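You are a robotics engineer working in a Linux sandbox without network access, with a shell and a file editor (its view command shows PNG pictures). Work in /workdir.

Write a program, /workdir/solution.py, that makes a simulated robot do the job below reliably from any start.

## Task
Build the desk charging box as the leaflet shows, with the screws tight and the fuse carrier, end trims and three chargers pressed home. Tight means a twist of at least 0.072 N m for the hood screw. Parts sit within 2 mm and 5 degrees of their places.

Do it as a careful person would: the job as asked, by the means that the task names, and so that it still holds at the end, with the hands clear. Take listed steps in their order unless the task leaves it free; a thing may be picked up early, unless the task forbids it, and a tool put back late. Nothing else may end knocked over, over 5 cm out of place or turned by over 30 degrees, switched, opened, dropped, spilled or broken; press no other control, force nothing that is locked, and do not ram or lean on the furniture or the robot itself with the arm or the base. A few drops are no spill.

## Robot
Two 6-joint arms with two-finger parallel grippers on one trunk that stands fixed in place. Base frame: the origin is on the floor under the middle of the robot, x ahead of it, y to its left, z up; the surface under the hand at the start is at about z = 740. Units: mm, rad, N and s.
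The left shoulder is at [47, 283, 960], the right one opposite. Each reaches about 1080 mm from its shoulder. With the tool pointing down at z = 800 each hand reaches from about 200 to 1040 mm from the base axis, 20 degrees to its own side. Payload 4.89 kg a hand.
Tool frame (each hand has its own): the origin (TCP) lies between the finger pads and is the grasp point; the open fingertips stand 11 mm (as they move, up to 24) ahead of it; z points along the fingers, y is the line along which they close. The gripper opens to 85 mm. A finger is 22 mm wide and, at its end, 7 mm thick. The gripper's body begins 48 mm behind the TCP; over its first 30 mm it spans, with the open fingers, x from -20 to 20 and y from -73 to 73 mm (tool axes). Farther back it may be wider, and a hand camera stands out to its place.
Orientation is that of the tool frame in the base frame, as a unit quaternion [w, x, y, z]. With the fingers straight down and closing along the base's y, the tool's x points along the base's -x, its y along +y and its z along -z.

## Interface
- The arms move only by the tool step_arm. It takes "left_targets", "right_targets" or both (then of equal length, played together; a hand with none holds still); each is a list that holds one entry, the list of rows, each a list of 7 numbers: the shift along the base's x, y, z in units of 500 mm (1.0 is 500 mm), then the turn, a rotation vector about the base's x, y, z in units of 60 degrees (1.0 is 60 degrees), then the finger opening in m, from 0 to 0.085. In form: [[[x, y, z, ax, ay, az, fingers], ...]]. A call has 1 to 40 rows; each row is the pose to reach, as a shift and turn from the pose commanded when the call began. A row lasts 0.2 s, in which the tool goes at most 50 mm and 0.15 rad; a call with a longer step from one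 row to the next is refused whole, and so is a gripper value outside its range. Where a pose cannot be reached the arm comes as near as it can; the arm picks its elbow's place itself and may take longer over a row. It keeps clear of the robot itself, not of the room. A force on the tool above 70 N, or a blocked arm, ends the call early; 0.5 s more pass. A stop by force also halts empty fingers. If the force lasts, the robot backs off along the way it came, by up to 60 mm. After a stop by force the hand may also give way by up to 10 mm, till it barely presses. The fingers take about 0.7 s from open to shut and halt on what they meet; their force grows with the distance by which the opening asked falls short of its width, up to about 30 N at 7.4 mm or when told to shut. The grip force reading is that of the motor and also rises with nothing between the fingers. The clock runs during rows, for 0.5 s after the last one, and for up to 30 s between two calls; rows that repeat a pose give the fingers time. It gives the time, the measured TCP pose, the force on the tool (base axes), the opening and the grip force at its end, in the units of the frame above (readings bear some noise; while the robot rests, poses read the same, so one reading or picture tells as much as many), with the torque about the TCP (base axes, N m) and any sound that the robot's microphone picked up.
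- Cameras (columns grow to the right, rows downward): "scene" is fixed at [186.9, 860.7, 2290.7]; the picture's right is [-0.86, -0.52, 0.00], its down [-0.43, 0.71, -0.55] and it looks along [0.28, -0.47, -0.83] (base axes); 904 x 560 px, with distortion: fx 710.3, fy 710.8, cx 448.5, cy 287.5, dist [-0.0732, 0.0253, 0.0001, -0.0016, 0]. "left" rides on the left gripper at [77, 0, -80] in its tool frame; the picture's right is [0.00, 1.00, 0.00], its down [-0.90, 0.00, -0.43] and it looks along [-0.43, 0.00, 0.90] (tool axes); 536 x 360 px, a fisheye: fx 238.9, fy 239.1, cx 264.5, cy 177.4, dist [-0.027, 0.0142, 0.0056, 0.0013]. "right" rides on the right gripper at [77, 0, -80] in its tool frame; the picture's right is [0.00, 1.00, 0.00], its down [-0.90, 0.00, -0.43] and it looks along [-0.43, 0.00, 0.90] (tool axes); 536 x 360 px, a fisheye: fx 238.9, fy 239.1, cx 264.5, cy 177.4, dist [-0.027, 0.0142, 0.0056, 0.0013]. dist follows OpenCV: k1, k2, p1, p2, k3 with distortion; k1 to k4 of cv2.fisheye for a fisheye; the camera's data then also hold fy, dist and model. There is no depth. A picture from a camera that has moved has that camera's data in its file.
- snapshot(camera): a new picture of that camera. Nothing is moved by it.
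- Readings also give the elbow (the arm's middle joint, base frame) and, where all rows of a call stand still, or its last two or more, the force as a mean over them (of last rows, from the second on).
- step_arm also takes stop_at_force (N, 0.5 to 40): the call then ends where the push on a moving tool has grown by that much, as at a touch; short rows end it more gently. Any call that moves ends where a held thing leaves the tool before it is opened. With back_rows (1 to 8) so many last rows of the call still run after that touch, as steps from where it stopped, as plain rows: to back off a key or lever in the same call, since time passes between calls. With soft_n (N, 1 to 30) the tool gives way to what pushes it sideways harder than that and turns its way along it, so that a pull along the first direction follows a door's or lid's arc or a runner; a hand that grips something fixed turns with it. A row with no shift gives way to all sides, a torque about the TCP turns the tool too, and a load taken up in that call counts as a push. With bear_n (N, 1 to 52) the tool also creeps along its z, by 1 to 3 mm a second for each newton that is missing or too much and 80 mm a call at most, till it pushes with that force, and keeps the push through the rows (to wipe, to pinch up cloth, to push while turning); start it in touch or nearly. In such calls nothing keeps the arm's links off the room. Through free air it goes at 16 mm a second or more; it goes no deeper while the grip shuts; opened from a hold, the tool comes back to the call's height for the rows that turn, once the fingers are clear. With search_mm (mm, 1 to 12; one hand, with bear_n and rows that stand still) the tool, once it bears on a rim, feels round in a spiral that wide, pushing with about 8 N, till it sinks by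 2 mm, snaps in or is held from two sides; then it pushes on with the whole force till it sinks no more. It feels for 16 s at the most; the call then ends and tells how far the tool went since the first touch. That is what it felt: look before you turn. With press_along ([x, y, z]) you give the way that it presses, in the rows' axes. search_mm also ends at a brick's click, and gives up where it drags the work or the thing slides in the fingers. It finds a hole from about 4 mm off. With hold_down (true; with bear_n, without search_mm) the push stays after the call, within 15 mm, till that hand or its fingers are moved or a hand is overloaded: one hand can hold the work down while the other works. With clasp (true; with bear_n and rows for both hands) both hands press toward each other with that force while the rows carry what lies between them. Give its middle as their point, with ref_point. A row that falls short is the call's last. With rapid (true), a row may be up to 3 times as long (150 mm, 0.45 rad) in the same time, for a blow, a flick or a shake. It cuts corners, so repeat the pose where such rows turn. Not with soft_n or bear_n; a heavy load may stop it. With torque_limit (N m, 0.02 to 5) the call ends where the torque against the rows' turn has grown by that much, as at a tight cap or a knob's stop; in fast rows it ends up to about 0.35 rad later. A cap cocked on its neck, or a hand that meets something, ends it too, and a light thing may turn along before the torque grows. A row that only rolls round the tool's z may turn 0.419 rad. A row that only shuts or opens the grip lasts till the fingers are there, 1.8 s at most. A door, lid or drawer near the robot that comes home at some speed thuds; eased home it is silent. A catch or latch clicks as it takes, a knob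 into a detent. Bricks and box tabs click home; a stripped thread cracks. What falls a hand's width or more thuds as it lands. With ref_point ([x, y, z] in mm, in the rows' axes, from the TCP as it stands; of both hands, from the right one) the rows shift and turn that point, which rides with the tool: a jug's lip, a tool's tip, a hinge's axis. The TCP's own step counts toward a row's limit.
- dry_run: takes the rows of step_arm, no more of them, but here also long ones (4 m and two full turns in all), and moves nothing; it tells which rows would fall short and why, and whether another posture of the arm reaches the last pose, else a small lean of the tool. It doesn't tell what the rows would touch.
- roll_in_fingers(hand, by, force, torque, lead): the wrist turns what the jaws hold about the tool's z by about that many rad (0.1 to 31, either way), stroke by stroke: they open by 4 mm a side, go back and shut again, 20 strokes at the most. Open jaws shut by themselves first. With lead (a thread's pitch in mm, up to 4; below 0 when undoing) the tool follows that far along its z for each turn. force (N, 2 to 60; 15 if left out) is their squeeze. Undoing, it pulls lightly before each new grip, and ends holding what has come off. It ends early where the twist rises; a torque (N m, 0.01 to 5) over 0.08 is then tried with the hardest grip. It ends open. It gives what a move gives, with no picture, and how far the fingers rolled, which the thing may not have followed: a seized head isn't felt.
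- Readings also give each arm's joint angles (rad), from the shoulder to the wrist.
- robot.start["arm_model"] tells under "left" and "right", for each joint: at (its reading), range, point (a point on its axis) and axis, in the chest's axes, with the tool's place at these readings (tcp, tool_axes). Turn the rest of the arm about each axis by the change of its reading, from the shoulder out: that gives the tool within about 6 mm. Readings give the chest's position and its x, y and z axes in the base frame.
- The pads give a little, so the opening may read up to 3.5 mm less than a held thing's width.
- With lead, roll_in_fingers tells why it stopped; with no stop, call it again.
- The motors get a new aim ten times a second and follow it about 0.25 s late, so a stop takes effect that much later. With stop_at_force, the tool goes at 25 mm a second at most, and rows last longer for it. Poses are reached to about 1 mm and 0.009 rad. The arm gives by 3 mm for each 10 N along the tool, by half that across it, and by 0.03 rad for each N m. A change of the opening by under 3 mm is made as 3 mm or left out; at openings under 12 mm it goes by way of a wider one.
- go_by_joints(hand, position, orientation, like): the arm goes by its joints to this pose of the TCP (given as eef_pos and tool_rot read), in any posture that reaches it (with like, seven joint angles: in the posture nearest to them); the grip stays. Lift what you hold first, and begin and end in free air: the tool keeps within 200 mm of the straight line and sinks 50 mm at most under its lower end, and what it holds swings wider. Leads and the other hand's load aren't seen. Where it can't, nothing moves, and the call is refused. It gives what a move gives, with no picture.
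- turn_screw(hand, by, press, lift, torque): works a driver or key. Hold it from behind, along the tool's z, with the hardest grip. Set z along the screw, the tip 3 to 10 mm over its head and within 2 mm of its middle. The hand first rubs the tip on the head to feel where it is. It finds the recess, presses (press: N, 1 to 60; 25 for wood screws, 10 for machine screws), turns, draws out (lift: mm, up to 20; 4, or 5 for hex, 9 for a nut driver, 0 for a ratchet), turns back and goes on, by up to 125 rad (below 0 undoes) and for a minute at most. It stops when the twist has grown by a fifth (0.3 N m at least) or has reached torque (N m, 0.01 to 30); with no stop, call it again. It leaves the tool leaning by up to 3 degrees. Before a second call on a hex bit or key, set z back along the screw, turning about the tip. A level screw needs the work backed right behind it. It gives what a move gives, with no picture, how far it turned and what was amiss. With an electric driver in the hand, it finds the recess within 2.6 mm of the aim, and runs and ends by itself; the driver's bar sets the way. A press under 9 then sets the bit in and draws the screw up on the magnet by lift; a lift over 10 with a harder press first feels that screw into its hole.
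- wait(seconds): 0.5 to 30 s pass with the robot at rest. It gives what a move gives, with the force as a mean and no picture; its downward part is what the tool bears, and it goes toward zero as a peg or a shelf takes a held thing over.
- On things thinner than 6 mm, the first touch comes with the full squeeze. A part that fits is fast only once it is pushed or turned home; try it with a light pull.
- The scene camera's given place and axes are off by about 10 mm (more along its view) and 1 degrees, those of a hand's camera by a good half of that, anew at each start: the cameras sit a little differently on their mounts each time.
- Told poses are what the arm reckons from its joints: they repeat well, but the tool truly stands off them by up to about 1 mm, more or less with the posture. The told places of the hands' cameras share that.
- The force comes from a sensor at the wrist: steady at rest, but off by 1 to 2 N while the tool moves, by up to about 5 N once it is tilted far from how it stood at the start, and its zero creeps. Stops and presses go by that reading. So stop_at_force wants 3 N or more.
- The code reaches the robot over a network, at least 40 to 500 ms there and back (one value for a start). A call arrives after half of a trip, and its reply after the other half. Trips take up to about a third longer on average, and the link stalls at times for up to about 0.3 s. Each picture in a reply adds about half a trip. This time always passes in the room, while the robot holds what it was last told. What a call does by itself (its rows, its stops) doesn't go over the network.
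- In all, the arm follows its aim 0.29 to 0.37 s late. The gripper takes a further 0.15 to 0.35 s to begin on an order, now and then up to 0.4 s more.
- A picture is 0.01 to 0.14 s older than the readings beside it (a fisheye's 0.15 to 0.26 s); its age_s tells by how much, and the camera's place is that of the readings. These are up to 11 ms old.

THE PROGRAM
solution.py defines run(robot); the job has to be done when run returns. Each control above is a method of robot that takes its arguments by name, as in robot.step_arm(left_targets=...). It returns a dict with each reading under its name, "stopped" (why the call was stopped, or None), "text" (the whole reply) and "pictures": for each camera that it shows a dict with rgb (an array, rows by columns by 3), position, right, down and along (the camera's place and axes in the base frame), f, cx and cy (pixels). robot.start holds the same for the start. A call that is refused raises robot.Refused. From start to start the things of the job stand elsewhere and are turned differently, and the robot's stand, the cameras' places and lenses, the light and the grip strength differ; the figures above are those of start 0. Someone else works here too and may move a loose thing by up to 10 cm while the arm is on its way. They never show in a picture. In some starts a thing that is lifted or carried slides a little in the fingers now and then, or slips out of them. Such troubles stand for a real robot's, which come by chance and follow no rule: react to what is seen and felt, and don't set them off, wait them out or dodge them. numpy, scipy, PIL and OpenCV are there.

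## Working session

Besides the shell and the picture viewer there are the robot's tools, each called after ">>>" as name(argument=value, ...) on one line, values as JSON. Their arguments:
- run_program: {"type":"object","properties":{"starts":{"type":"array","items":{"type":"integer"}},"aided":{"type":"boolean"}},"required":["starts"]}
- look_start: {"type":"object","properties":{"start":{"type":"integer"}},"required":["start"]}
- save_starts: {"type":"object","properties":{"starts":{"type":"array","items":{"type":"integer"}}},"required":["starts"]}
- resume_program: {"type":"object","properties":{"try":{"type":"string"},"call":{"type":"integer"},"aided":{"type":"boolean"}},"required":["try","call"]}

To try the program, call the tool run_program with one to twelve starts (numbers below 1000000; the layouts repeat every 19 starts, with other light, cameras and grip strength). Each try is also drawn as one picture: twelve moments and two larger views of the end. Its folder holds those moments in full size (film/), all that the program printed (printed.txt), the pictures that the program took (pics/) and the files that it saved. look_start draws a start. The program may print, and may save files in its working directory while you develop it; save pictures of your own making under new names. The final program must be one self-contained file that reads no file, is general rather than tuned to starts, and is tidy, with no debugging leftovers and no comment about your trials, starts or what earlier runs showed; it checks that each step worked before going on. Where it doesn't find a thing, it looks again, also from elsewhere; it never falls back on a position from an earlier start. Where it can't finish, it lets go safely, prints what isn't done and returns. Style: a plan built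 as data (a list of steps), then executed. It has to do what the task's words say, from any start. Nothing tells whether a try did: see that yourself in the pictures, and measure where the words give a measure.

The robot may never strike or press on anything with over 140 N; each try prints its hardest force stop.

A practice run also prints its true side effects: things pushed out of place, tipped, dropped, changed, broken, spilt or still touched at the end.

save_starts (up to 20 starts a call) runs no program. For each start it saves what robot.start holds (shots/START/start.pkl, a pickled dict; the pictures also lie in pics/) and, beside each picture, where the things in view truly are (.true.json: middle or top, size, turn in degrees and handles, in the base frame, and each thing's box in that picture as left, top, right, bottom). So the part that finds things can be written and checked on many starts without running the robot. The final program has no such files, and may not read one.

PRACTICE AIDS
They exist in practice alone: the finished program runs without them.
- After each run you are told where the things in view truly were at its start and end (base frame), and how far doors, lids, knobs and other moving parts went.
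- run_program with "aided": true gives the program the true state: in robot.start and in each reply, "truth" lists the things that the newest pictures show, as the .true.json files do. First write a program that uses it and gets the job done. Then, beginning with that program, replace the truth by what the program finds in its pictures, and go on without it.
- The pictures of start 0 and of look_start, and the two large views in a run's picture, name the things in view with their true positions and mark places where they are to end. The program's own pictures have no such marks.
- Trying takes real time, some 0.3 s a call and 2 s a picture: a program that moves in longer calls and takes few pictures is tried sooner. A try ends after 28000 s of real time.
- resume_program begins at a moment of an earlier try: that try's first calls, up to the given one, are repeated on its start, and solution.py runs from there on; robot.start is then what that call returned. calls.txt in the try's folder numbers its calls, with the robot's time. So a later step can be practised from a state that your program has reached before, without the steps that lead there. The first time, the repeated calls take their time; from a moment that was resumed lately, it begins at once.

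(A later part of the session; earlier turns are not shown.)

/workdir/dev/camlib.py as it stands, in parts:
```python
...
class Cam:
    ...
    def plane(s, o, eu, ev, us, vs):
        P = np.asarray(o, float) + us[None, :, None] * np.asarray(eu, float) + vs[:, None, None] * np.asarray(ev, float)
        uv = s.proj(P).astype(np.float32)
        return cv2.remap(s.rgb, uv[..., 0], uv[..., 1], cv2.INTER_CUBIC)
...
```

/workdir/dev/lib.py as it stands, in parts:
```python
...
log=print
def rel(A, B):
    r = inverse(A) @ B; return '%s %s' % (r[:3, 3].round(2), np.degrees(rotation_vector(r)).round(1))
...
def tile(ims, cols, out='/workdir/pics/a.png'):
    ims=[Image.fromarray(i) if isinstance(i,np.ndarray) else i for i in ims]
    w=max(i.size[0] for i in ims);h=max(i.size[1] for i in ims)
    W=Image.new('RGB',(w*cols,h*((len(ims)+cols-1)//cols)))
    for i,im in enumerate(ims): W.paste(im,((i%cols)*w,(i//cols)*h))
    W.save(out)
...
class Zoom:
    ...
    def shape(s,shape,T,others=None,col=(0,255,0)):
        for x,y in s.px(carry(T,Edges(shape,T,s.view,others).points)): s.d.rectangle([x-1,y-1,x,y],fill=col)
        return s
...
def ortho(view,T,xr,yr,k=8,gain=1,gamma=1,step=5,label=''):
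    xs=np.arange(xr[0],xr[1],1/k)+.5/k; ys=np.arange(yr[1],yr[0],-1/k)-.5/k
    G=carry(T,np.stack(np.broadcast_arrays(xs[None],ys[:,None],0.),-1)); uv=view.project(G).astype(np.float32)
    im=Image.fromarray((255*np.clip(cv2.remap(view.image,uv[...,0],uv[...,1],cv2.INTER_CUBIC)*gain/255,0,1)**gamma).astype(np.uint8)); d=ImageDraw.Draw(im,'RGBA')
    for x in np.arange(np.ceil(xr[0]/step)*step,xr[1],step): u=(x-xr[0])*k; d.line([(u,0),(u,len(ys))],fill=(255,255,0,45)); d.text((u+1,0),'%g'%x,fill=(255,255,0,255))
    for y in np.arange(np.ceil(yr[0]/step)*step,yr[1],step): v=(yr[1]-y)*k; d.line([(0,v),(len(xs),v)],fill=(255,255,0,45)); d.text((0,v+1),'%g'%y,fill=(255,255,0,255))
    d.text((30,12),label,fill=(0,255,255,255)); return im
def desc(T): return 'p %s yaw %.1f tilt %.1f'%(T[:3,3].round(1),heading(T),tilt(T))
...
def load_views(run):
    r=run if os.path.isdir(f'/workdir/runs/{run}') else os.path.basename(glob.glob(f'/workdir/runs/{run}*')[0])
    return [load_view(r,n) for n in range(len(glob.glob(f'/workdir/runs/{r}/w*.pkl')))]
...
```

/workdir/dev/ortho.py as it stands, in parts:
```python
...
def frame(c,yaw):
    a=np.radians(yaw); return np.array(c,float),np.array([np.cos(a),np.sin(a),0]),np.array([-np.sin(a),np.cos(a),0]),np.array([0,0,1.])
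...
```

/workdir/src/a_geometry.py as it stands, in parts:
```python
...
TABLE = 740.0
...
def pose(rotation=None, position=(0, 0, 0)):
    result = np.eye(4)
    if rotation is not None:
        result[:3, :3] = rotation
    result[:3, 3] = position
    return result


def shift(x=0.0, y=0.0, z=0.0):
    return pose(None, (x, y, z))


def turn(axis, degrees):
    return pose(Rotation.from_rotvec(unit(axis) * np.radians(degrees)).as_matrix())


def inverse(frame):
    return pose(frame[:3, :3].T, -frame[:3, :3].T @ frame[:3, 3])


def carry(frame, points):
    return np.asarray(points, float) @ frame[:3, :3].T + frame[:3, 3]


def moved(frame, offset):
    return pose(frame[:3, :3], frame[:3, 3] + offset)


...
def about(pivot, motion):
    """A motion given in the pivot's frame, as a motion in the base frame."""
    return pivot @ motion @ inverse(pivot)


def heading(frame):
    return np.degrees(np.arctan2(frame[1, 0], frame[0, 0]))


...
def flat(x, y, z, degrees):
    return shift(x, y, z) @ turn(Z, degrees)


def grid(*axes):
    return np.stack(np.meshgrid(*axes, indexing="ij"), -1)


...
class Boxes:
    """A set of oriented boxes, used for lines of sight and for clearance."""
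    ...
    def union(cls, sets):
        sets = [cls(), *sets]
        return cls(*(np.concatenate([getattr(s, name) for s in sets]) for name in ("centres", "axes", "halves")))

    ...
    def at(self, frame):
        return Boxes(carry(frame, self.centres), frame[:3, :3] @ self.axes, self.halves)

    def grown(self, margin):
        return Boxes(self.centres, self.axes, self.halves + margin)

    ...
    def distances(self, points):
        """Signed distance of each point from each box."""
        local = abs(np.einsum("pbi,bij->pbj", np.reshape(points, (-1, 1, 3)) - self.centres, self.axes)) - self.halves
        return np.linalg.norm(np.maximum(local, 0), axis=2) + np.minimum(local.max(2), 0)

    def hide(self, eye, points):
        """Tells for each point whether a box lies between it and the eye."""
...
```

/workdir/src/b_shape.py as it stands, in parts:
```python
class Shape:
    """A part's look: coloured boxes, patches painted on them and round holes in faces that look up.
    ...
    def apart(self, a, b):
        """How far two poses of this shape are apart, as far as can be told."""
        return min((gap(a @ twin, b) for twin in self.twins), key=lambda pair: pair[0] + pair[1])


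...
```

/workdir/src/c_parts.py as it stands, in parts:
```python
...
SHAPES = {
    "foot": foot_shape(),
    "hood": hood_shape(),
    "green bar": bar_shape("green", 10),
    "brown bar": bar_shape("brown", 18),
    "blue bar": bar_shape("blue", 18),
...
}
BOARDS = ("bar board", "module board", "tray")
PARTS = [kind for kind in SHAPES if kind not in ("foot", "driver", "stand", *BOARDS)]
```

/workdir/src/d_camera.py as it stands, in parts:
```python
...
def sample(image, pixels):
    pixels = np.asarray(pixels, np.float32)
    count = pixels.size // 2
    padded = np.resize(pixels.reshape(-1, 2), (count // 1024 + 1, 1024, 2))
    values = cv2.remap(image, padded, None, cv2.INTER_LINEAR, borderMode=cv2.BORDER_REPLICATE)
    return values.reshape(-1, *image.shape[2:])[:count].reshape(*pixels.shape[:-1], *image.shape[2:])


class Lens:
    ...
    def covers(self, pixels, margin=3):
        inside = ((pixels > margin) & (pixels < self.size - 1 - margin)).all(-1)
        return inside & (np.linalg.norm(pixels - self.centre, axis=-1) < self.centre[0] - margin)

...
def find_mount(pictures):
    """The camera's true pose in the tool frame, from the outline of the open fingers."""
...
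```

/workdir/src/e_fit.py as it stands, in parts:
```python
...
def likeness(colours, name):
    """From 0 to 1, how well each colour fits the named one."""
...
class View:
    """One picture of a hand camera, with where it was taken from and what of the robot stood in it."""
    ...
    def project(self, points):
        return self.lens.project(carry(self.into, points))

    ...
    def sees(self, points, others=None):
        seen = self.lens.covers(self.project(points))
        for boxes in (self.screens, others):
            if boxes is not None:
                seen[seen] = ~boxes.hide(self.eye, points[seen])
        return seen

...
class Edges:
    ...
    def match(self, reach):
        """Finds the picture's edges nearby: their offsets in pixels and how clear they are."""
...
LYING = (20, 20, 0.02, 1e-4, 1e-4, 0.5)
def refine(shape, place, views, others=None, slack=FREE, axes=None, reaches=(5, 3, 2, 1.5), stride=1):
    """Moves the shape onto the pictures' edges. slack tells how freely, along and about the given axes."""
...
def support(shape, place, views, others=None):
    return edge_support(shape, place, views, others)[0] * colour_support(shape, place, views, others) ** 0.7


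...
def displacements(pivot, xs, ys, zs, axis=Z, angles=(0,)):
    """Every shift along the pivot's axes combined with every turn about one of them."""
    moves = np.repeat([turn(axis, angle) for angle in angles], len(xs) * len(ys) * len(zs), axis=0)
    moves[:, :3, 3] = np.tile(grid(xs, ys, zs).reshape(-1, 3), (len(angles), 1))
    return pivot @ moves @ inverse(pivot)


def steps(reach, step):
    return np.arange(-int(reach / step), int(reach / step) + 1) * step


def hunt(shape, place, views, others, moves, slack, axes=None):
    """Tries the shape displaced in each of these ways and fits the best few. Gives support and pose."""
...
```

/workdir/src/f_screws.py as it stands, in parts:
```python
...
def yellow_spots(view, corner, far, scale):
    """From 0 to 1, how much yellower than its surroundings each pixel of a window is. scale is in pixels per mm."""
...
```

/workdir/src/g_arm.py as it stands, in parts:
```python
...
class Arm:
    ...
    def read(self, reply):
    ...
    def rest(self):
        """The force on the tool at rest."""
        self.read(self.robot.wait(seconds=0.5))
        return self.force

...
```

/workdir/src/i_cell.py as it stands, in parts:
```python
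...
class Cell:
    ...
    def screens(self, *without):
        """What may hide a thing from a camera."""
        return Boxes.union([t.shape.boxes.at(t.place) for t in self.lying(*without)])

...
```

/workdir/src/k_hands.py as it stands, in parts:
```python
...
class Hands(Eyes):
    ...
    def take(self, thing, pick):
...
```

View /workdir/pics/a.png

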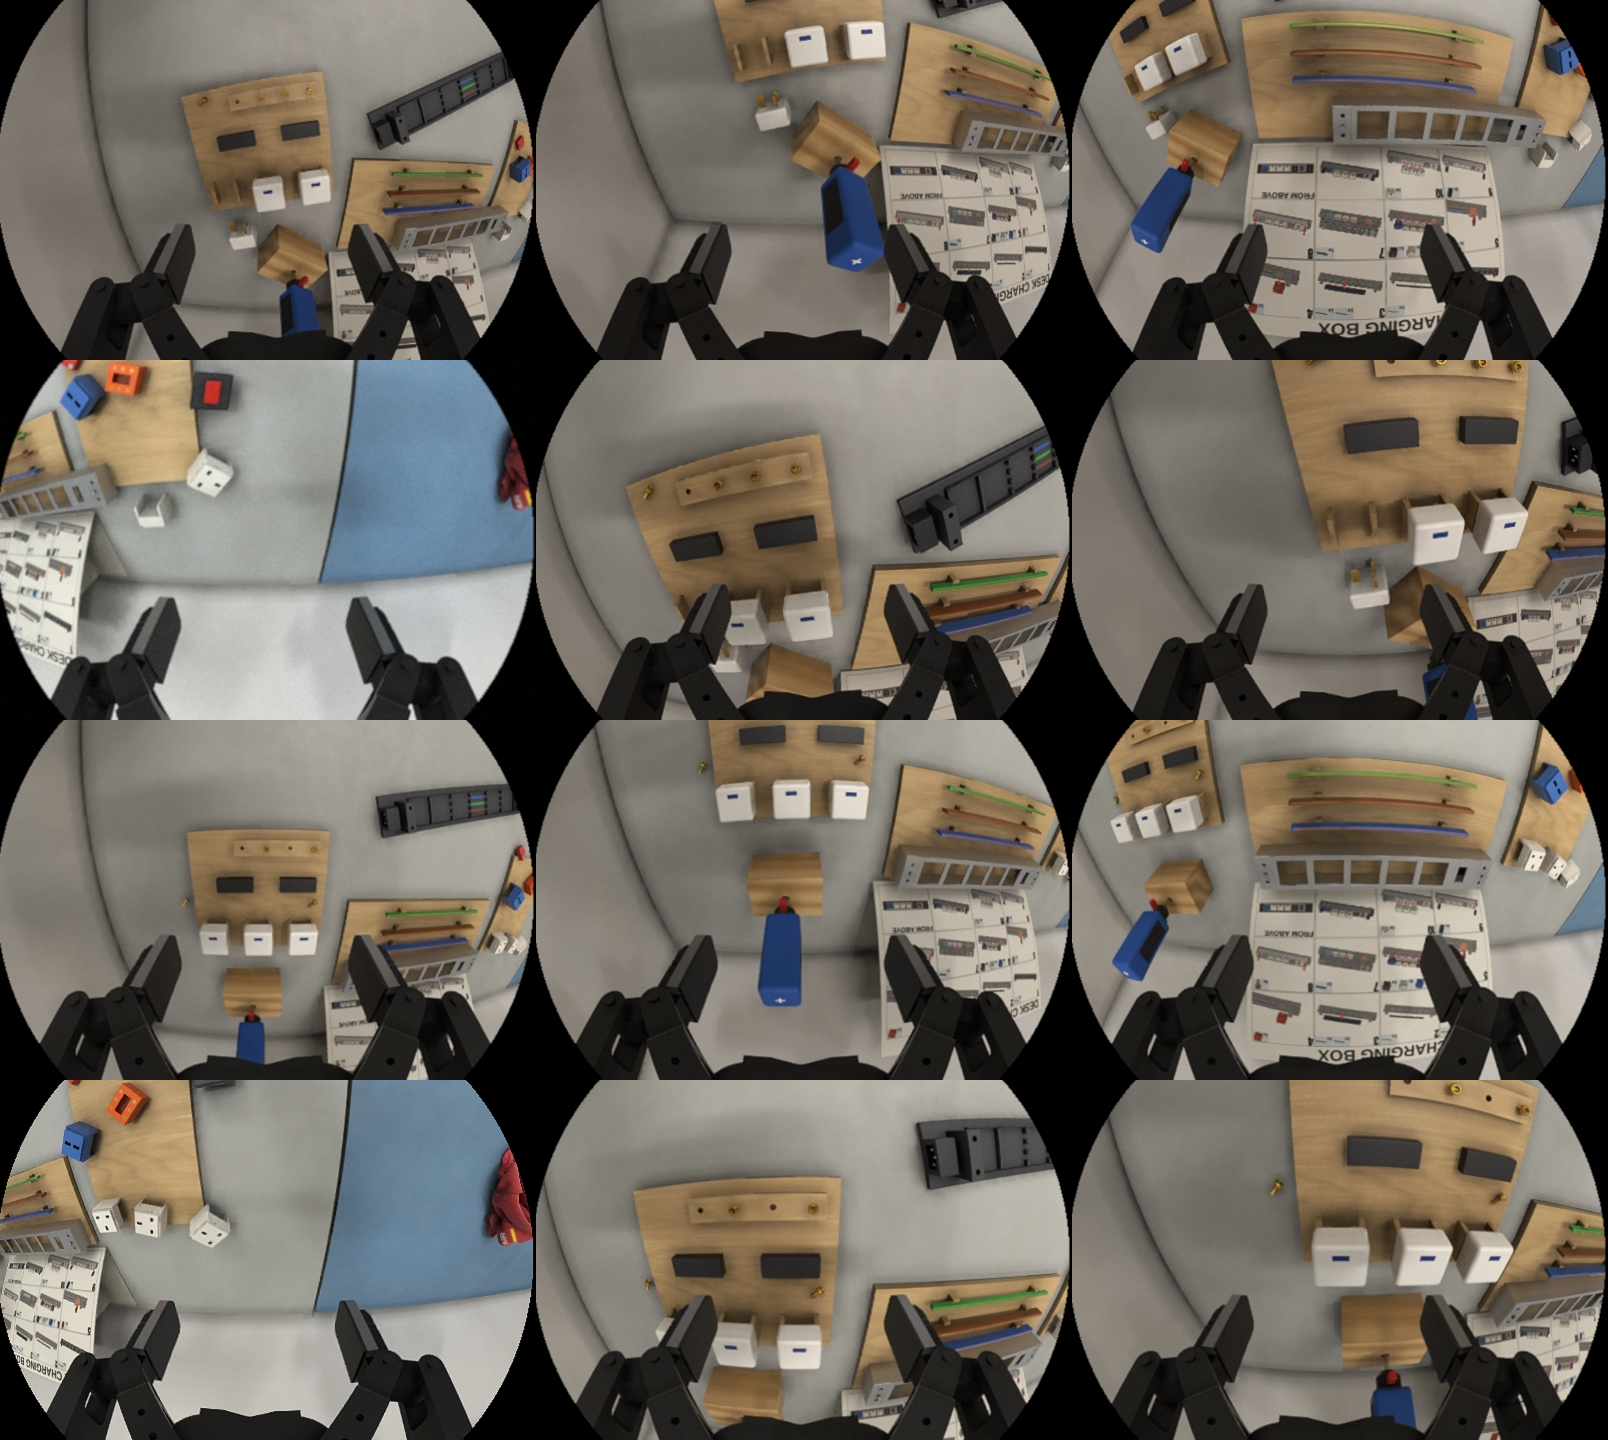

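```bash
cd /workdir; cat > src/f_tchart.py <<'E'


# ---------------------------------------------------------------- finding things in wide pictures

def table_grey(views):
    """The colour in which one camera shows the table."""
    points = grid(np.arange(500, 950, 8), np.arange(-520, 520, 8), [TABLE]).reshape(-1, 3)
    colours = np.concatenate([sample(view.image, view.project(points[view.sees(points)])) for view in views]) + 1
    tints = np.diff(np.log(colours))
    plain = (abs(tints).max(1) < 0.22) & (colours.mean(1) > 0.6 * np.median(colours.mean(1)))
    for within in (0.1, 0.05):
        plain &= abs(tints - np.median(tints[plain], axis=0)).max(1) < within
    return np.median(colours[plain], axis=0) - 1


def edge_field(image):
    """For each pixel a complex number: how clear the edge is there, at twice the angle of its normal."""
    image = cv2.GaussianBlur(image, (0, 0), 0.7)
    first, second = np.gradient(image, axis=(0, 1))
    field = ((first + 1j * second) ** 2).sum(2) / (1.5 + 0.015 * image.mean(2)) ** 2
    return field / (abs(field) + 4)


def pigment(view, colour):
    """From 0 to 1, how much each pixel looks like a piece of a part of this colour."""
    if colour == "brass":
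        return yellow_spots(view, (0, 0), view.lens.size, view.lens.focal[0] / (view.eye[2] - TABLE))
    colours = cv2.GaussianBlur(view.image, (0, 0), 0.6) / view.white
    if colour != "white":
        return likeness(colours, colour)
    pale = cv2.erode(np.maximum(likeness(colours, "white"), likeness(colours, "black")), np.ones((5, 5)))
    lines = cv2.blur(abs(edge_field(view.image)).astype(np.float32) ** 2 * pale, (9, 9))
    return likeness(colours, "white") * np.clip(5 * lines + np.clip(4 * (colours.mean(2) - 1.12), 0, 0.7), 0, 1)


class Chart:
    """Pictures laid over each other on level planes; they agree on what really lies at a plane's height."""

    def __init__(self, views, frame, xs, ys, cell=3.0):
        self.views, self.cell = views, cell
        self.frame = frame @ shift(xs[0], ys[0])
        self.plane = carry(frame, grid(np.arange(*xs, cell), np.arange(*ys, cell), [0])[:, :, 0]).astype(np.float32)
        self.rays = [view.rays(grid(*[np.arange(0.5, size, 2) for size in view.lens.size]).transpose(1, 0, 2))
                     for view in views]
        self.open = [view.sees(view.eye + 900 * rays.reshape(-1, 3), view.screens.grown(2)).reshape(rays.shape[:2])
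                     for view, rays in zip(views, self.rays)]
        self.pigments = {}

    def cover(self, boxes):
        """From now on leaves out the pixels that show these boxes."""
        for view, rays, shown in zip(self.views, self.rays, self.open):
            shown[shown] = ~boxes.hide(view.eye, view.eye + 2000 * rays[shown])

    def blend(self, height, values, doubt=0.15):
        """The mean of values(view, pixels) over the views, for each cell at this height."""
        points, total, count = self.plane * (1, 1, 0) + height * Z, 0.0, doubt
        for view, shown in zip(self.views, self.open):
            pixels, toward = view.project(points), view.eye - points
            weight = sample(shown.astype(np.float32), pixels / 2) * view.lens.covers(pixels)
            weight *= np.minimum(1.5, 350 ** 2 * toward[..., 2] / np.linalg.norm(toward, axis=2) ** 3)
            total, count = total + weight * values(view, pixels), count + weight
        return total / count

    def tint(self, height, colour, doubt=0.15):
        if colour not in self.pigments:
            self.pigments[colour] = {view: pigment(view, colour).astype(np.float32) for view in self.views}
        return self.blend(height, lambda view, pixels: sample(self.pigments[colour][view], pixels), doubt).astype(np.float32)

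    def scan(self, shape, rest):
        """Slides and turns a large shape, resting in this way, over the chart. Gives the score and pose of the best match."""
        skin, points, alongs = carry(rest, shape.skin), carry(rest, shape.points), shape.alongs @ rest[:3, :3].T
        up = shape.normals @ rest[2, :3] > 0.9
        heights, counts = np.unique(skin[up, 2].round(), return_counts=True)
        height = heights[counts.argmax()]
        up &= abs(skin[:, 2] - height) < 1
        rim = (abs(points[:, 2] - height) < 1) & (abs(alongs[:, 2]) < 0.1) & (shape.marks > 0.5)
        colour = np.bincount(shape.tints[up]).argmax()
        tint = self.tint(height, shape.colours[colour])
        lines = self.blend(height, lambda view, pixels: edge_field(sample(view.image, pixels)))
        maps = [cv2.GaussianBlur(layer.astype(np.float32), (0, 0), 0.8) for layer in (lines.real, lines.imag)]
        half, best = int(np.hypot(*points[:, :2].T).max() / self.cell) + 2, (-1.0, None)

        def matched(image, where, weights):
            kernel = np.zeros((2 * half + 1,) * 2, np.float32)
            np.add.at(kernel, tuple((np.round(where[:, :2] / self.cell).astype(int) + half).T), weights / len(where))
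            return cv2.filter2D(image, -1, kernel, borderType=cv2.BORDER_CONSTANT)

        for yaw in np.arange(0, 360 / len(shape.twins), min(6.0, 400 / shape.radius)):
            spin = turn(Z, yaw)
            across = -(carry(spin, alongs[rim]) @ (1, 1j, 0)) ** 2
            score = sum(matched(image, carry(spin, points[rim]), part) for image, part in zip(maps, (across.real, across.imag)))
            score *= matched(tint, carry(spin, skin[up & (shape.tints == colour)]), 1.0)
            if score.max() > best[0]:
                best = score.max(), self.frame @ shift(*self.cell * np.array(np.unravel_index(score.argmax(), score.shape))) @ spin
        return best[0], moved(best[1], -best[1][2, 3] * Z) @ rest

    def blobs(self, colour, size, heights):
        """Points at which something of this colour and about this size may be, the likeliest first, with their votes."""
        votes = np.array([cv2.GaussianBlur(self.tint(height, colour, 0.6), (0, 0), size / 4 / self.cell) for height in heights])
        best, found = votes.max(0), []
        while len(found) < 8 and best.max() > 0.08:
            cell = np.unravel_index(best.argmax(), best.shape)
            found.append((best[cell], np.array([*self.plane[cell][:2], heights[votes[(slice(None), *cell)].argmax()]])))
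            best[np.linalg.norm(self.plane - self.plane[cell], axis=2) < 0.8 * size] = 0
        return found

    def crease(self, axis):
        """Where along this axis of the chart a dark line runs across it at the table's height, or None."""
        light = self.blend(TABLE, lambda view, pixels: sample(view.image, pixels).mean(2) / view.white.mean(), 1e-6)
        beside = np.minimum(np.roll(light, 4, axis), np.roll(light, -4, axis))
        depth = np.mean(np.clip((beside - light) / (beside + 0.05), -0.1, 0.1) * (light > 0.2), axis=1 - axis)[4:-4]
        log("crease", np.sort(depth)[::-1][[0, 3, 6, 10]].round(3))
        return (depth.argmax() + 4) * self.cell if depth.max() > 0.02 else None
E
cat >> dev/lib.py <<'E'
NAME={'charging box foot':'foot','green busbar':'green bar','brown busbar':'brown bar','blue busbar':'blue bar','fuse block':'fuse block','switch module':'switch','socket module':'socket','usb module':'usb','window hood':'hood','fuse carrier':'fuse carrier','hood screw':'screw','end trim':'trim','cube charger':'charger'}
def all_truth(V):
    out={}
    for v in V:
        for t in v.d['truth'] or []: out[(t['name'],*np.round(np.array(t['centre'][:2])/3))]=dict(t,kind=NAME.get(t['name'],t['name']))
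    return list(out.values())
def survey_views(run):
    V=load_views(run); out=[]
    for h in ('right','left'):
        W=[v for v in V if v.d['hand']==h]; m=find_mount([v.picture for v in W[:4]])
        N=[View(v.picture,v.tool,m,(1,1,1),v.screens) for v in W]; w=table_grey(N[:4])
        for n,v in zip(N,W): n.white=w.astype(np.float32); n.d=v.d; n.n=v.n; n.picture=v.picture
        out+=N
    return sorted(out,key=lambda v:v.n)
E
cat > dev/t4.py <<'E'
from lib import *
import sys
for s in map(int,sys.argv[1:]):
    V=survey_views(f'028_start{s}'); T=all_truth(V); t0=time.time()
    g=[t for t in T if t['kind']=='green bar'][0]; G=flat(*g['centre'][:2],740,g['yaw']+90)
    ch=Chart(V[:8],np.eye(4),(400,1150),(-700,700)); print(s,V[0].white,V[4].white,'%.1f'%(time.time()-t0))
    for k,z in (('bar board',740),('module board',740),('tray',740),('stand',740),('foot',740),('hood',752),('green bar',762),('brown bar',762),('blue bar',762)):
        t0=time.time(); sc,P=ch.scan(SHAPES[k],shift(z=z)); P2=refine(SHAPES[k],P,V[:8],slack=LYING); tr=[t for t in T if t['kind']==k]
        print('  %-13s %.2f'%(k,sc),rel(P,P2),'sup %.2f'%support(SHAPES[k],P2,V[:8]),(rel(flat(*tr[0]['centre'][:2],z,tr[0]['yaw']),P2) if tr else desc(inverse(G)@P2)),'%.1fs'%(time.time()-t0))
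E
cd dev; python3 t4.py 30 22
```

```text
30 [137.59 132.17 124.  ] [160.9  163.31 158.02] 0.2
  bar board     0.40 [ 1.   -1.08 -0.  ] [ 0. -0.  0.] sup 0.48 p [82.  -0.1 -0. ] yaw 0.0 tilt 0.0 3.0s
  module board  0.35 [-0.14 -0.25 -0.  ] [ 0. -0. -0.] sup 0.53 p [  2.9 345.8  -0. ] yaw -0.0 tilt 0.0 1.2s
  tray          0.44 [ 0.76 -0.6  -0.  ] [ 0.   0.  -0.3] sup 0.38 p [ -36.9 -343.5   -0. ] yaw -170.0 tilt 0.0 1.7s
  stand         0.30 [-1.9  -1.17 -0.  ] [-0.  0. -1.] sup 0.69 p [ 170.2 -290.    -0. ] yaw 148.6 tilt 0.0 0.9s
  foot          0.60 [-1.01  1.11 -0.  ] [0.  0.  0.4] sup 0.64 [-0.13  0.64 -0.  ] [0.  0.  0.3] 2.8s
  hood          0.59 [ 1.43  0.73 -0.  ] [0.  0.  0.3] sup 0.73 [-0.59 -0.22 -0.  ] [ 0.   0.  -0.3] 2.5s
  green bar     0.31 [-0.71  0.16  0.  ] [-0.   0.  -1.7] sup 0.60 [-0.28 -0.14  0.  ] [ -0.   -0.  179.9] 1.3s
  brown bar     0.49 [-0.95 -2.04  0.  ] [-0.  -0.  -0.5] sup 0.52 [-0.1  -0.93  0.  ] [  -0.     0.  -179.1] 1.3s
  blue bar      0.30 [ 0.82 -1.33 -0.  ] [ 0.   0.  -1.3] sup 0.25 [-1.85 -4.69 -0.  ] [   0.    -0.  -179.8] 1.4s
22 [155.66 152.24 143.17] [154.   153.1  145.62] 0.3
  bar board     0.29 [-0.66 -0.77 -0.  ] [-0. -0. -0.] sup 0.44 p [81.3  0.2 -0. ] yaw -0.0 tilt 0.0 3.5s
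  module board  0.33 [-1.87  2.09 -0.  ] [ 0.   0.  -0.2] sup 0.54 p [  2.1 345.1  -0. ] yaw -0.2 tilt 0.0 1.3s
  tray          0.45 [ 0.32  1.42 -0.  ] [ 0.  -0.  -0.3] sup 0.34 p [-27.4 343.3  -0. ] yaw 90.7 tilt 0.0 1.9s
  stand         0.33 [ 2.48  0.11 -0.  ] [-0.  -0.   2.1] sup 0.71 p [ 168.5 -355.9   -0. ] yaw 2.1 tilt 0.0 1.0s
  foot          0.62 [ 0.16  1.02 -0.  ] [-0.   0.  -0.6] sup 0.62 [-0.12  0.05 -0.  ] [-0.   0.   0.3] 2.9s
  hood          0.54 [ 0.39  2.28 -0.  ] [0.  0.  0.9] sup 0.69 [-0.58 -0.73 -0.  ] [0.  0.  0.1] 2.1s
  green bar     0.46 [ 2.81 -1.21  0.  ] [-0.   0.   1.6] sup 0.58 [-0.78 -0.72  0.  ] [   0.     0.  -179.9] 1.1s
  brown bar     0.61 [-0.18 -1.85  0.  ] [-0.  -0.  -1.2] sup 0.63 [-0.87 -0.14  0.  ] [  -0.     0.  -179.7] 1.2s
  blue bar      0.44 [-3.87 -2.04 -0.  ] [-0.  0.  0.] sup 0.29 [-0.07 -3.07 -0.  ] [ -0.   -0.  178.3] 1.4s
```

```bash
cd /workdir; python3 - <<'E'
import re
p='src/f_tchart.py'; s=open(p).read()
a=s.index('        self.open = [view.sees('); b=s.index('    def scan(')
s=s[:a]+'''        self.pigments = {}
        self.cover(Boxes())

    def cover(self, boxes):
        """Leaves out the pixels that show the robot or these boxes."""
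        self.open = [view.sees(view.eye + 2000 * rays.reshape(-1, 3), Boxes.union([view.screens.grown(2), boxes]))
                     .reshape(rays.shape[:2]).astype(np.float32) for view, rays in zip(self.views, self.rays)]

    def blend(self, height, values, doubt=0.15):
        """The mean of values(view, pixels) over the views, for each cell at this height."""
        points, total, count = self.plane + np.float32((0, 0, height)), 0.0, doubt
        for view, shown in zip(self.views, self.open):
            pixels, toward = view.project(points), view.eye - points
            weight = sample(shown, pixels / 2) * view.lens.covers(pixels)
            weight *= np.minimum(1.5, 350 ** 2 * toward[..., 2] / np.linalg.norm(toward, axis=2) ** 3)
            total, count = total + weight * values(view, pixels), count + weight
        return total / count

    def tint(self, height, colour, doubt=0.15):
        if colour not in self.pigments:
            self.pigments[colour] = {view: pigment(view, colour).astype(np.float32) for view in self.views}
        return self.blend(height, lambda view, pixels: sample(self.pigments[colour][view], pixels), doubt).astype(np.float32)

'''+s[b:]
s=s.replace('''        self.frame = frame @ shift(xs[0], ys[0])
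        self.plane = carry(frame, grid(np.arange(*xs, cell), np.arange(*ys, cell), [0])[:, :, 0]).astype(np.float32)
''','''        self.frame = flat(*frame[:2, 3], 0, heading(frame))
        self.plane = carry(self.frame, grid(np.arange(*xs, cell), np.arange(*ys, cell), [0])[:, :, 0]).astype(np.float32)
''')
s=s.replace('''                best = score.max(), self.frame @ shift(*self.cell * np.array(np.unravel_index(score.argmax(), score.shape))) @ spin
        return best[0], moved(best[1], -best[1][2, 3] * Z) @ rest
''','''                best = score.max(), flat(*self.plane.reshape(-1, 3)[score.argmax()], heading(self.frame) + yaw) @ rest
        return best
''')
s=s.replace('''        return (depth.argmax() + 4) * self.cell if depth.max() > 0.02 else None''','''        line = np.take(self.plane, depth.argmax() + 4, axis)[0]
        return carry(inverse(self.frame), line)[axis] if depth.max() > 0.02 else None''')
open(p,'w').write(s)
E
cat > dev/t4.py <<'E'
from lib import *
import sys
ims=[]
for s in (19,20,29):
    V=survey_views(f'028_start{s}'); T=all_truth(V)
    g=[t for t in T if t['kind']=='green bar'][0]; G=flat(*g['centre'][:2],740,g['yaw']+90)
    sh=Shape([(0,3,-215,215,0,330,'white')]); 
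    best=[]
    for lean in np.arange(10,40,1.5):
      for x in range(175,215,3):
        F=G@shift(x)@turn(Y,lean); P=carry(F,grid([0],np.arange(-180,180,1.5),np.arange(50,250,1.5))[0]); L=[]
        for v in (V[2],V[6],V[3],V[7]):
            ok=v.sees(P[::4,::4].reshape(-1,3)).reshape(P[::4,::4].shape[:2]).repeat(4,0).repeat(4,1)[:P.shape[0],:P.shape[1]]
            im=v.colours(P).mean(2); im=(cv2.GaussianBlur(im,(0,0),1.5)-cv2.GaussianBlur(im,(0,0),5))*ok; L.append(im)
        best.append((sum((a*b).sum() for a,b in itertools.combinations(L,2)),lean,x))
    print(s,sorted(best)[::-1][:4]); _,lean,x=max(best)
    F=G@shift(x)@turn(Y,lean)@pose(np.array([[0,0,-1],[-1,0,0],[0,1,0]]))
    for v in (V[2],V[6]): ims.append(ortho(v,F,(-250,250),(-20,360),k=1.4,step=50))
tile(ims,2)
E
cd dev; python3 t4.py
```

```text
19 [(np.float32(238.9629), np.float64(34.0), 175), (np.float32(234.41794), np.float64(32.5), 178), (np.float32(233.22702), np.float64(31.0), 178), (np.float32(232.90591), np.float64(32.5), 175)]
20 [(np.float32(651.8844), np.float64(29.5), 184), (np.float32(644.4845), np.float64(31.0), 181), (np.float32(642.6454), np.float64(32.5), 178), (np.float32(628.0958), np.float64(31.0), 178)]
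29 [(np.float32(206.84396), np.float64(32.5), 178), (np.float32(205.27786), np.float64(31.0), 178), (np.float32(202.73793), np.float64(32.5), 175), (np.float32(201.57373), np.float64(34.0), 175)]
```

View /workdir/pics/a.png

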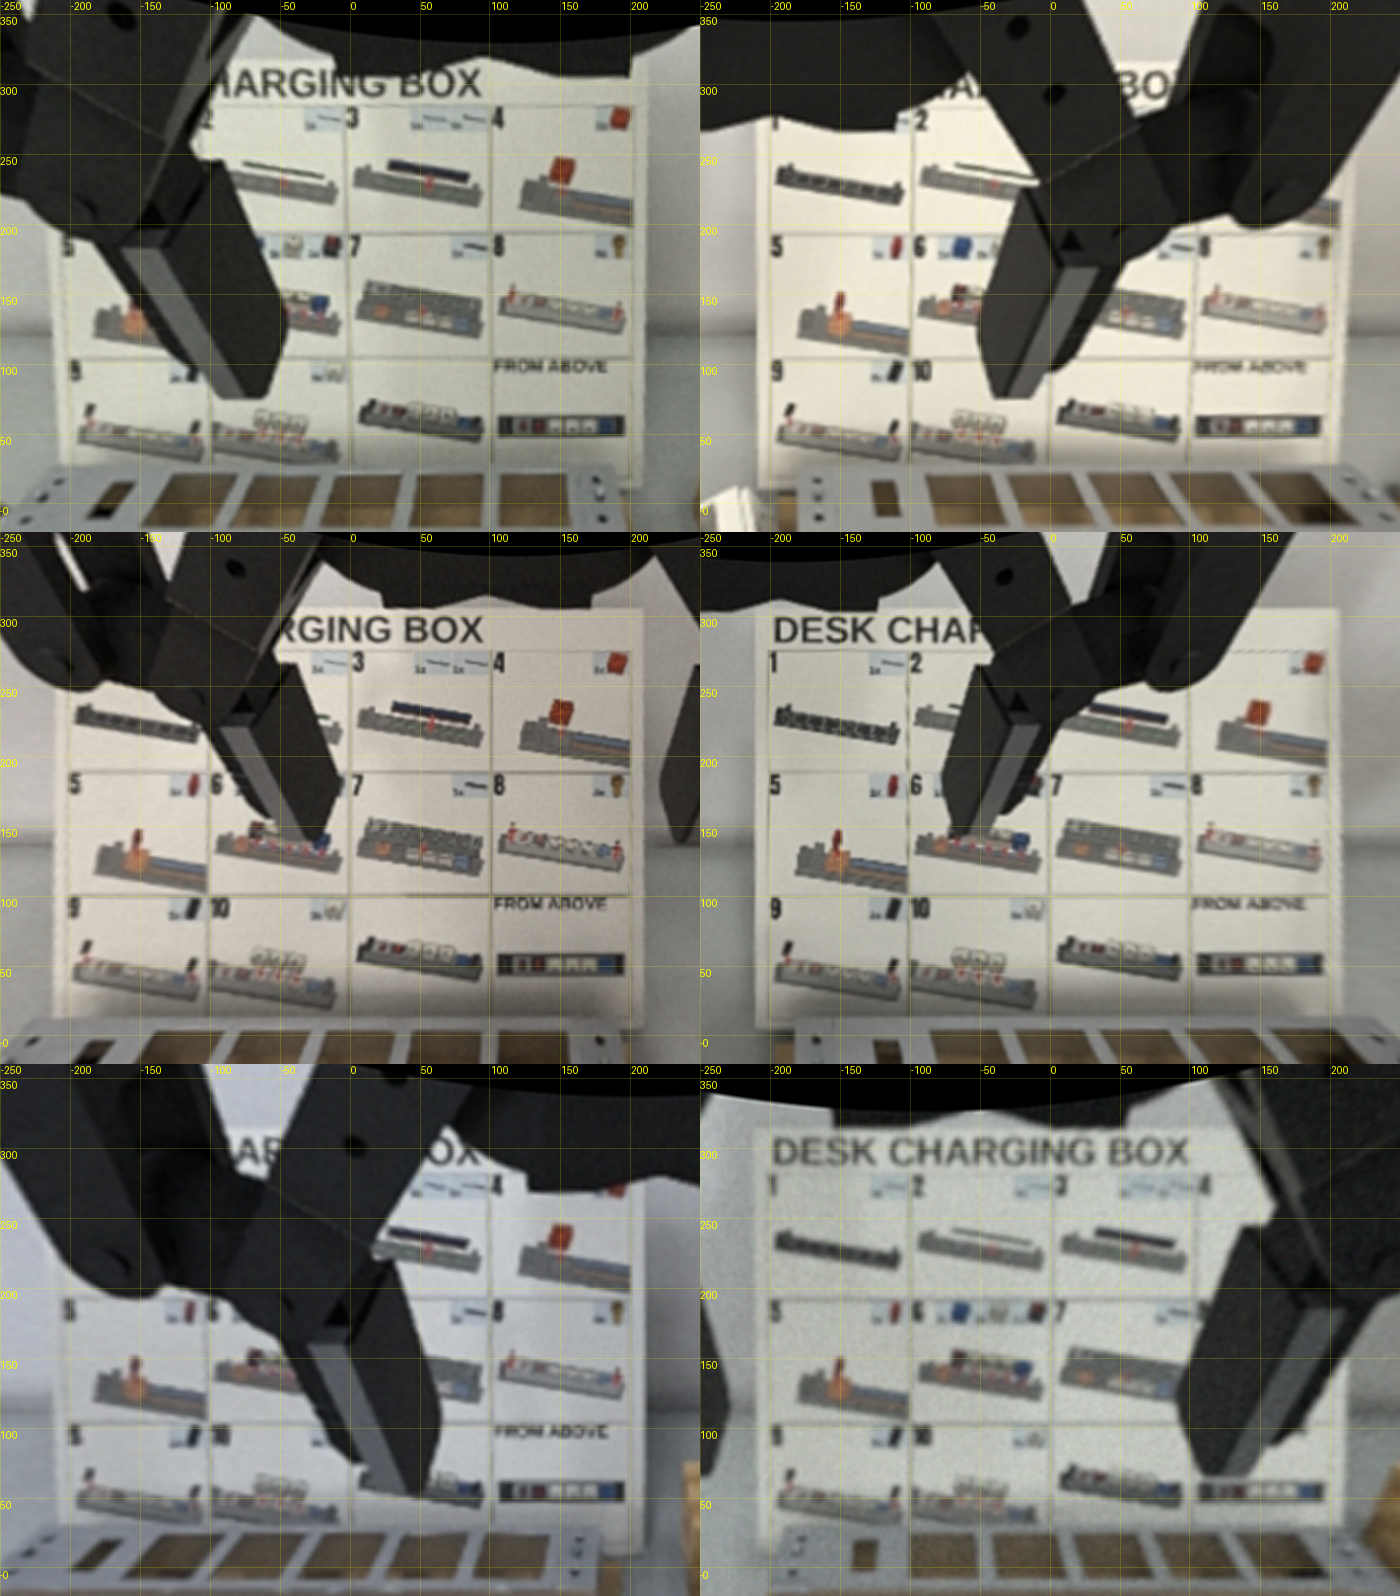

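```bash
cd /workdir; python3 - <<'E'
p='src/c_parts.py'; s=open(p).read()
s=s.replace('''}
BOARDS = (''','''    "leaflet": Shape([(0, 5, -210, 210, 4, 303, "white")], spacing=4, bulk=[(-2, 60, -213, 213, 0, 308)]),
}
LEAFLET_LEAN = 30.0
BOARDS = (''')
s=s.replace('''if kind not in ("foot", "driver", "stand", *BOARDS)]''','''if kind not in ("foot", "driver", "stand", "leaflet", *BOARDS)]''')
open(p,'w').write(s)
p='src/f_tchart.py'; s=open(p).read()
s=s.replace('''    def scan(self, shape, rest):
        """Slides and turns a large shape, resting in this way, over the chart. Gives the score and pose of the best match."""''','''    def scan(self, shape, rest, allowed=1.0):
        """Slides and turns a large shape, resting in this way, over the chart. Gives the score and pose of the best match."""''')
s=s.replace('''skin[up & (shape.tints == colour)]), 1.0)
''','''skin[up & (shape.tints == colour)]), 1.0) * allowed
''')
open(p,'w').write(s)
E
cat > dev/t4.py <<'E'
from lib import *
import sys
def best_way(shape,P,V,others,angles,slack=LYING):
    W=[refine(shape,about(shift(*carry(P,shape.middle)),turn(Z,a))@P,V,others,slack) for a in angles]; S=[support(shape,w,V,others) for w in W]
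    return np.array(S).round(2),W[int(np.argmax(S))]
for s in map(int,sys.argv[1:]):
    V=survey_views(f'028_start{s}'); T=all_truth(V); t0=time.time(); W=V[:8]
    g=[t for t in T if t['kind']=='green bar'][0]; G=flat(*g['centre'][:2],740,g['yaw']+90)
    ch=Chart(W,np.eye(4),(400,1150),(-700,700)); print(s,V[0].white.round(),V[4].white.round()); known={}; out=[]
    for k,z in (('bar board',740),('module board',740),('tray',740),('stand',740),('foot',740),('hood',752),('green bar',762),('brown bar',762),('blue bar',762)):
        sh=SHAPES[k]; allowed=1.0
        if k in (*BOARDS,'stand') and known: allowed=(Boxes.union([SHAPES[a].bulk.at(b) for a,b in known.items()]).distances(ch.plane+745*Z).min(1)>20).reshape(ch.plane.shape[:2])
        sc,P=ch.scan(sh,shift(z=z),allowed); oth=Boxes.union([SHAPES[a].boxes.at(b) for a,b in known.items()])
        S,P=best_way(sh,P,W,oth,(0,90,180,270) if k=='tray' else (0,180) if len(sh.twins)==1 else (0,)); known[k]=P; tr=[t for t in T if t['kind']==k]
        if tr: d=sh.apart(flat(*tr[0]['centre'][:2],z,tr[0]['yaw']),P); out.append('%s %.2f %s d%.0f/%.0f'%(k[:6],sc,S,*d))
        else: r=inverse(G)@P; out.append('%s %.2f %s (%.0f %.0f %.0f)'%(k[:6],sc,S,*r[:2,3],heading(r)))
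    print('  ',' | '.join(out))
    oth=Boxes.union([SHAPES[a].boxes.at(b) for a,b in known.items()]); B=known['bar board']; sh=SHAPES['leaflet']
    sc,P=hunt(sh,B@shift(104)@turn(Y,30),W,oth,displacements(B@shift(104),steps(40,4),steps(40,4),[0]),(10,10,.01,1e-4,1e-4,.01)); known['leaflet']=P
    S,D=best_way(SHAPES['driver'],known['stand'],W,oth,range(0,360,45),(5,5,2,.02,.02,.5)); known['driver']=D
    a=Chart(W,B,(-350,200),(-850,-480)).crease(1); b=Chart(W,B,(180,500),(-600,600)).crease(0)
    print('   leaflet %.2f'%sc,(inverse(G)@P)[:2,3].round(1),'driver',S,rel(known['stand'],D),'walls',a,b)
    ch=Chart(W,B,(-470,b-20),(a+20,a+1280)); Vs=Chart(V,known['tray'],(-220,220),(-220,220),1.5)
    for col,size,kinds in (('orange',35,['fuse block']),('blue',40,['usb']),('black',35,['switch','trim']),('red',18,['fuse carrier']),('white',45,['socket','charger']),('brass',10,['screw'])):
        C=Vs if col=='brass' else ch
        C.cover(Boxes.union([SHAPES[k.rstrip('#')].bulk.at(p).grown(4) for k,p in known.items() if k not in BOARDS])); tr=[t for t in T if t['kind'] in kinds]; out=[]
        for v,p in C.blobs(col,size,(746,756,766) if col in('brass','red') else (762,776,790)):
            d=min([np.linalg.norm(np.subtract(t['centre'],p)[:2]) for t in tr]+[999]); out.append('%.2f'%v+('(%.0f)'%d if d<30 else 'X'))
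        print('    ',col,len(tr),*out)
        for t in tr:
            if t['kind']!='screw': known[t['kind']+'#'*sum(k.startswith(t['kind']) for k in known)]=flat(*t['centre'],t['yaw'])@shift(*-SHAPES[t['kind']].middle)
    print('   %.0fs'%(time.time()-t0))
E
cd dev; export OMP_NUM_THREADS=1; (python3 t4.py 19 20 21 22 23 24 > /tmp/a.txt 2>&1 &  python3 t4.py 25 26 27 28 29 30 > /tmp/b.txt 2>&1; wait); sleep 5; cat /tmp/a.txt /tmp/b.txt | grep -v "^crease" | cut -c1-420 | head -70; grep -h crease /tmp/a.txt | head -8
```

```text
19 [162. 166. 159.] [166. 165. 156.]
   bar bo 0.23 [0.44 0.41] (80 -1 -0) | module 0.35 [0.54] (3 344 3) | tray 0.33 [0.37 0.25 0.49 0.28] (-35 -347 -0) | stand 0.42 [0.71] (135 -295 0) | foot 0.69 [0.64 0.35] d1/0 | hood 0.51 [0.73 0.61] d2/0 | green  0.54 [0.47] d2/1 | brown  0.67 [0.48] d2/1 | blue b 0.65 [0.31] d4/2
   leaflet 0.77 [181.9  -0.8] driver [0.6  0.16 0.16 0.24 0.53 0.17 0.21 0.27] [ 0.79 -0.15 -0.05] [-0.1 -0.3  0.2] walls -651.9999832239522 None
Traceback (most recent call last):
  File "/workdir/dev/t4.py", line 23, in <module>
    ch=Chart(W,B,(-470,b-20),(a+20,a+1280)); Vs=Chart(V,known['tray'],(-220,220),(-220,220),1.5)
                       ~^~~
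TypeError: unsupported operand type(s) for -: 'NoneType' and 'int'
25 [150. 146. 144.] [159. 153. 145.]
   bar bo 0.33 [0.4  0.36] (81 1 0) | module 0.31 [0.48] (3 345 -0) | tray 0.38 [0.31 0.23 0.37 0.22] (-34 -344 0) | stand 0.32 [0.64] (171 -322 166) | foot 0.62 [0.58 0.35] d1/0 | hood 0.57 [0.74 0.61] d2/0 | green  0.28 [0.54] d1/0 | brown  0.53 [0.62] d1/0 | blue b 0.24 [0.2] d4/2
   leaflet 0.75 [182.5  -0. ] driver [0.5  0.13 0.14 0.15 0.55 0.15 0.14 0.16] [-1.49 -0.96 -0.83] [  -0.5   -0.2 -179.4] walls -654.9999889768162 None
Traceback (most recent call last):
  File "/workdir/dev/t4.py", line 23, in <module>
    ch=Chart(W,B,(-470,b-20),(a+20,a+1280)); Vs=Chart(V,known['tray'],(-220,220),(-220,220),1.5)
                       ~^~~
TypeError: unsupported operand type(s) for -: 'NoneType' and 'int'
crease [ 0.1   0.08 -0.   -0.  ]
crease [ 0.   -0.01 -0.01 -0.01]
```

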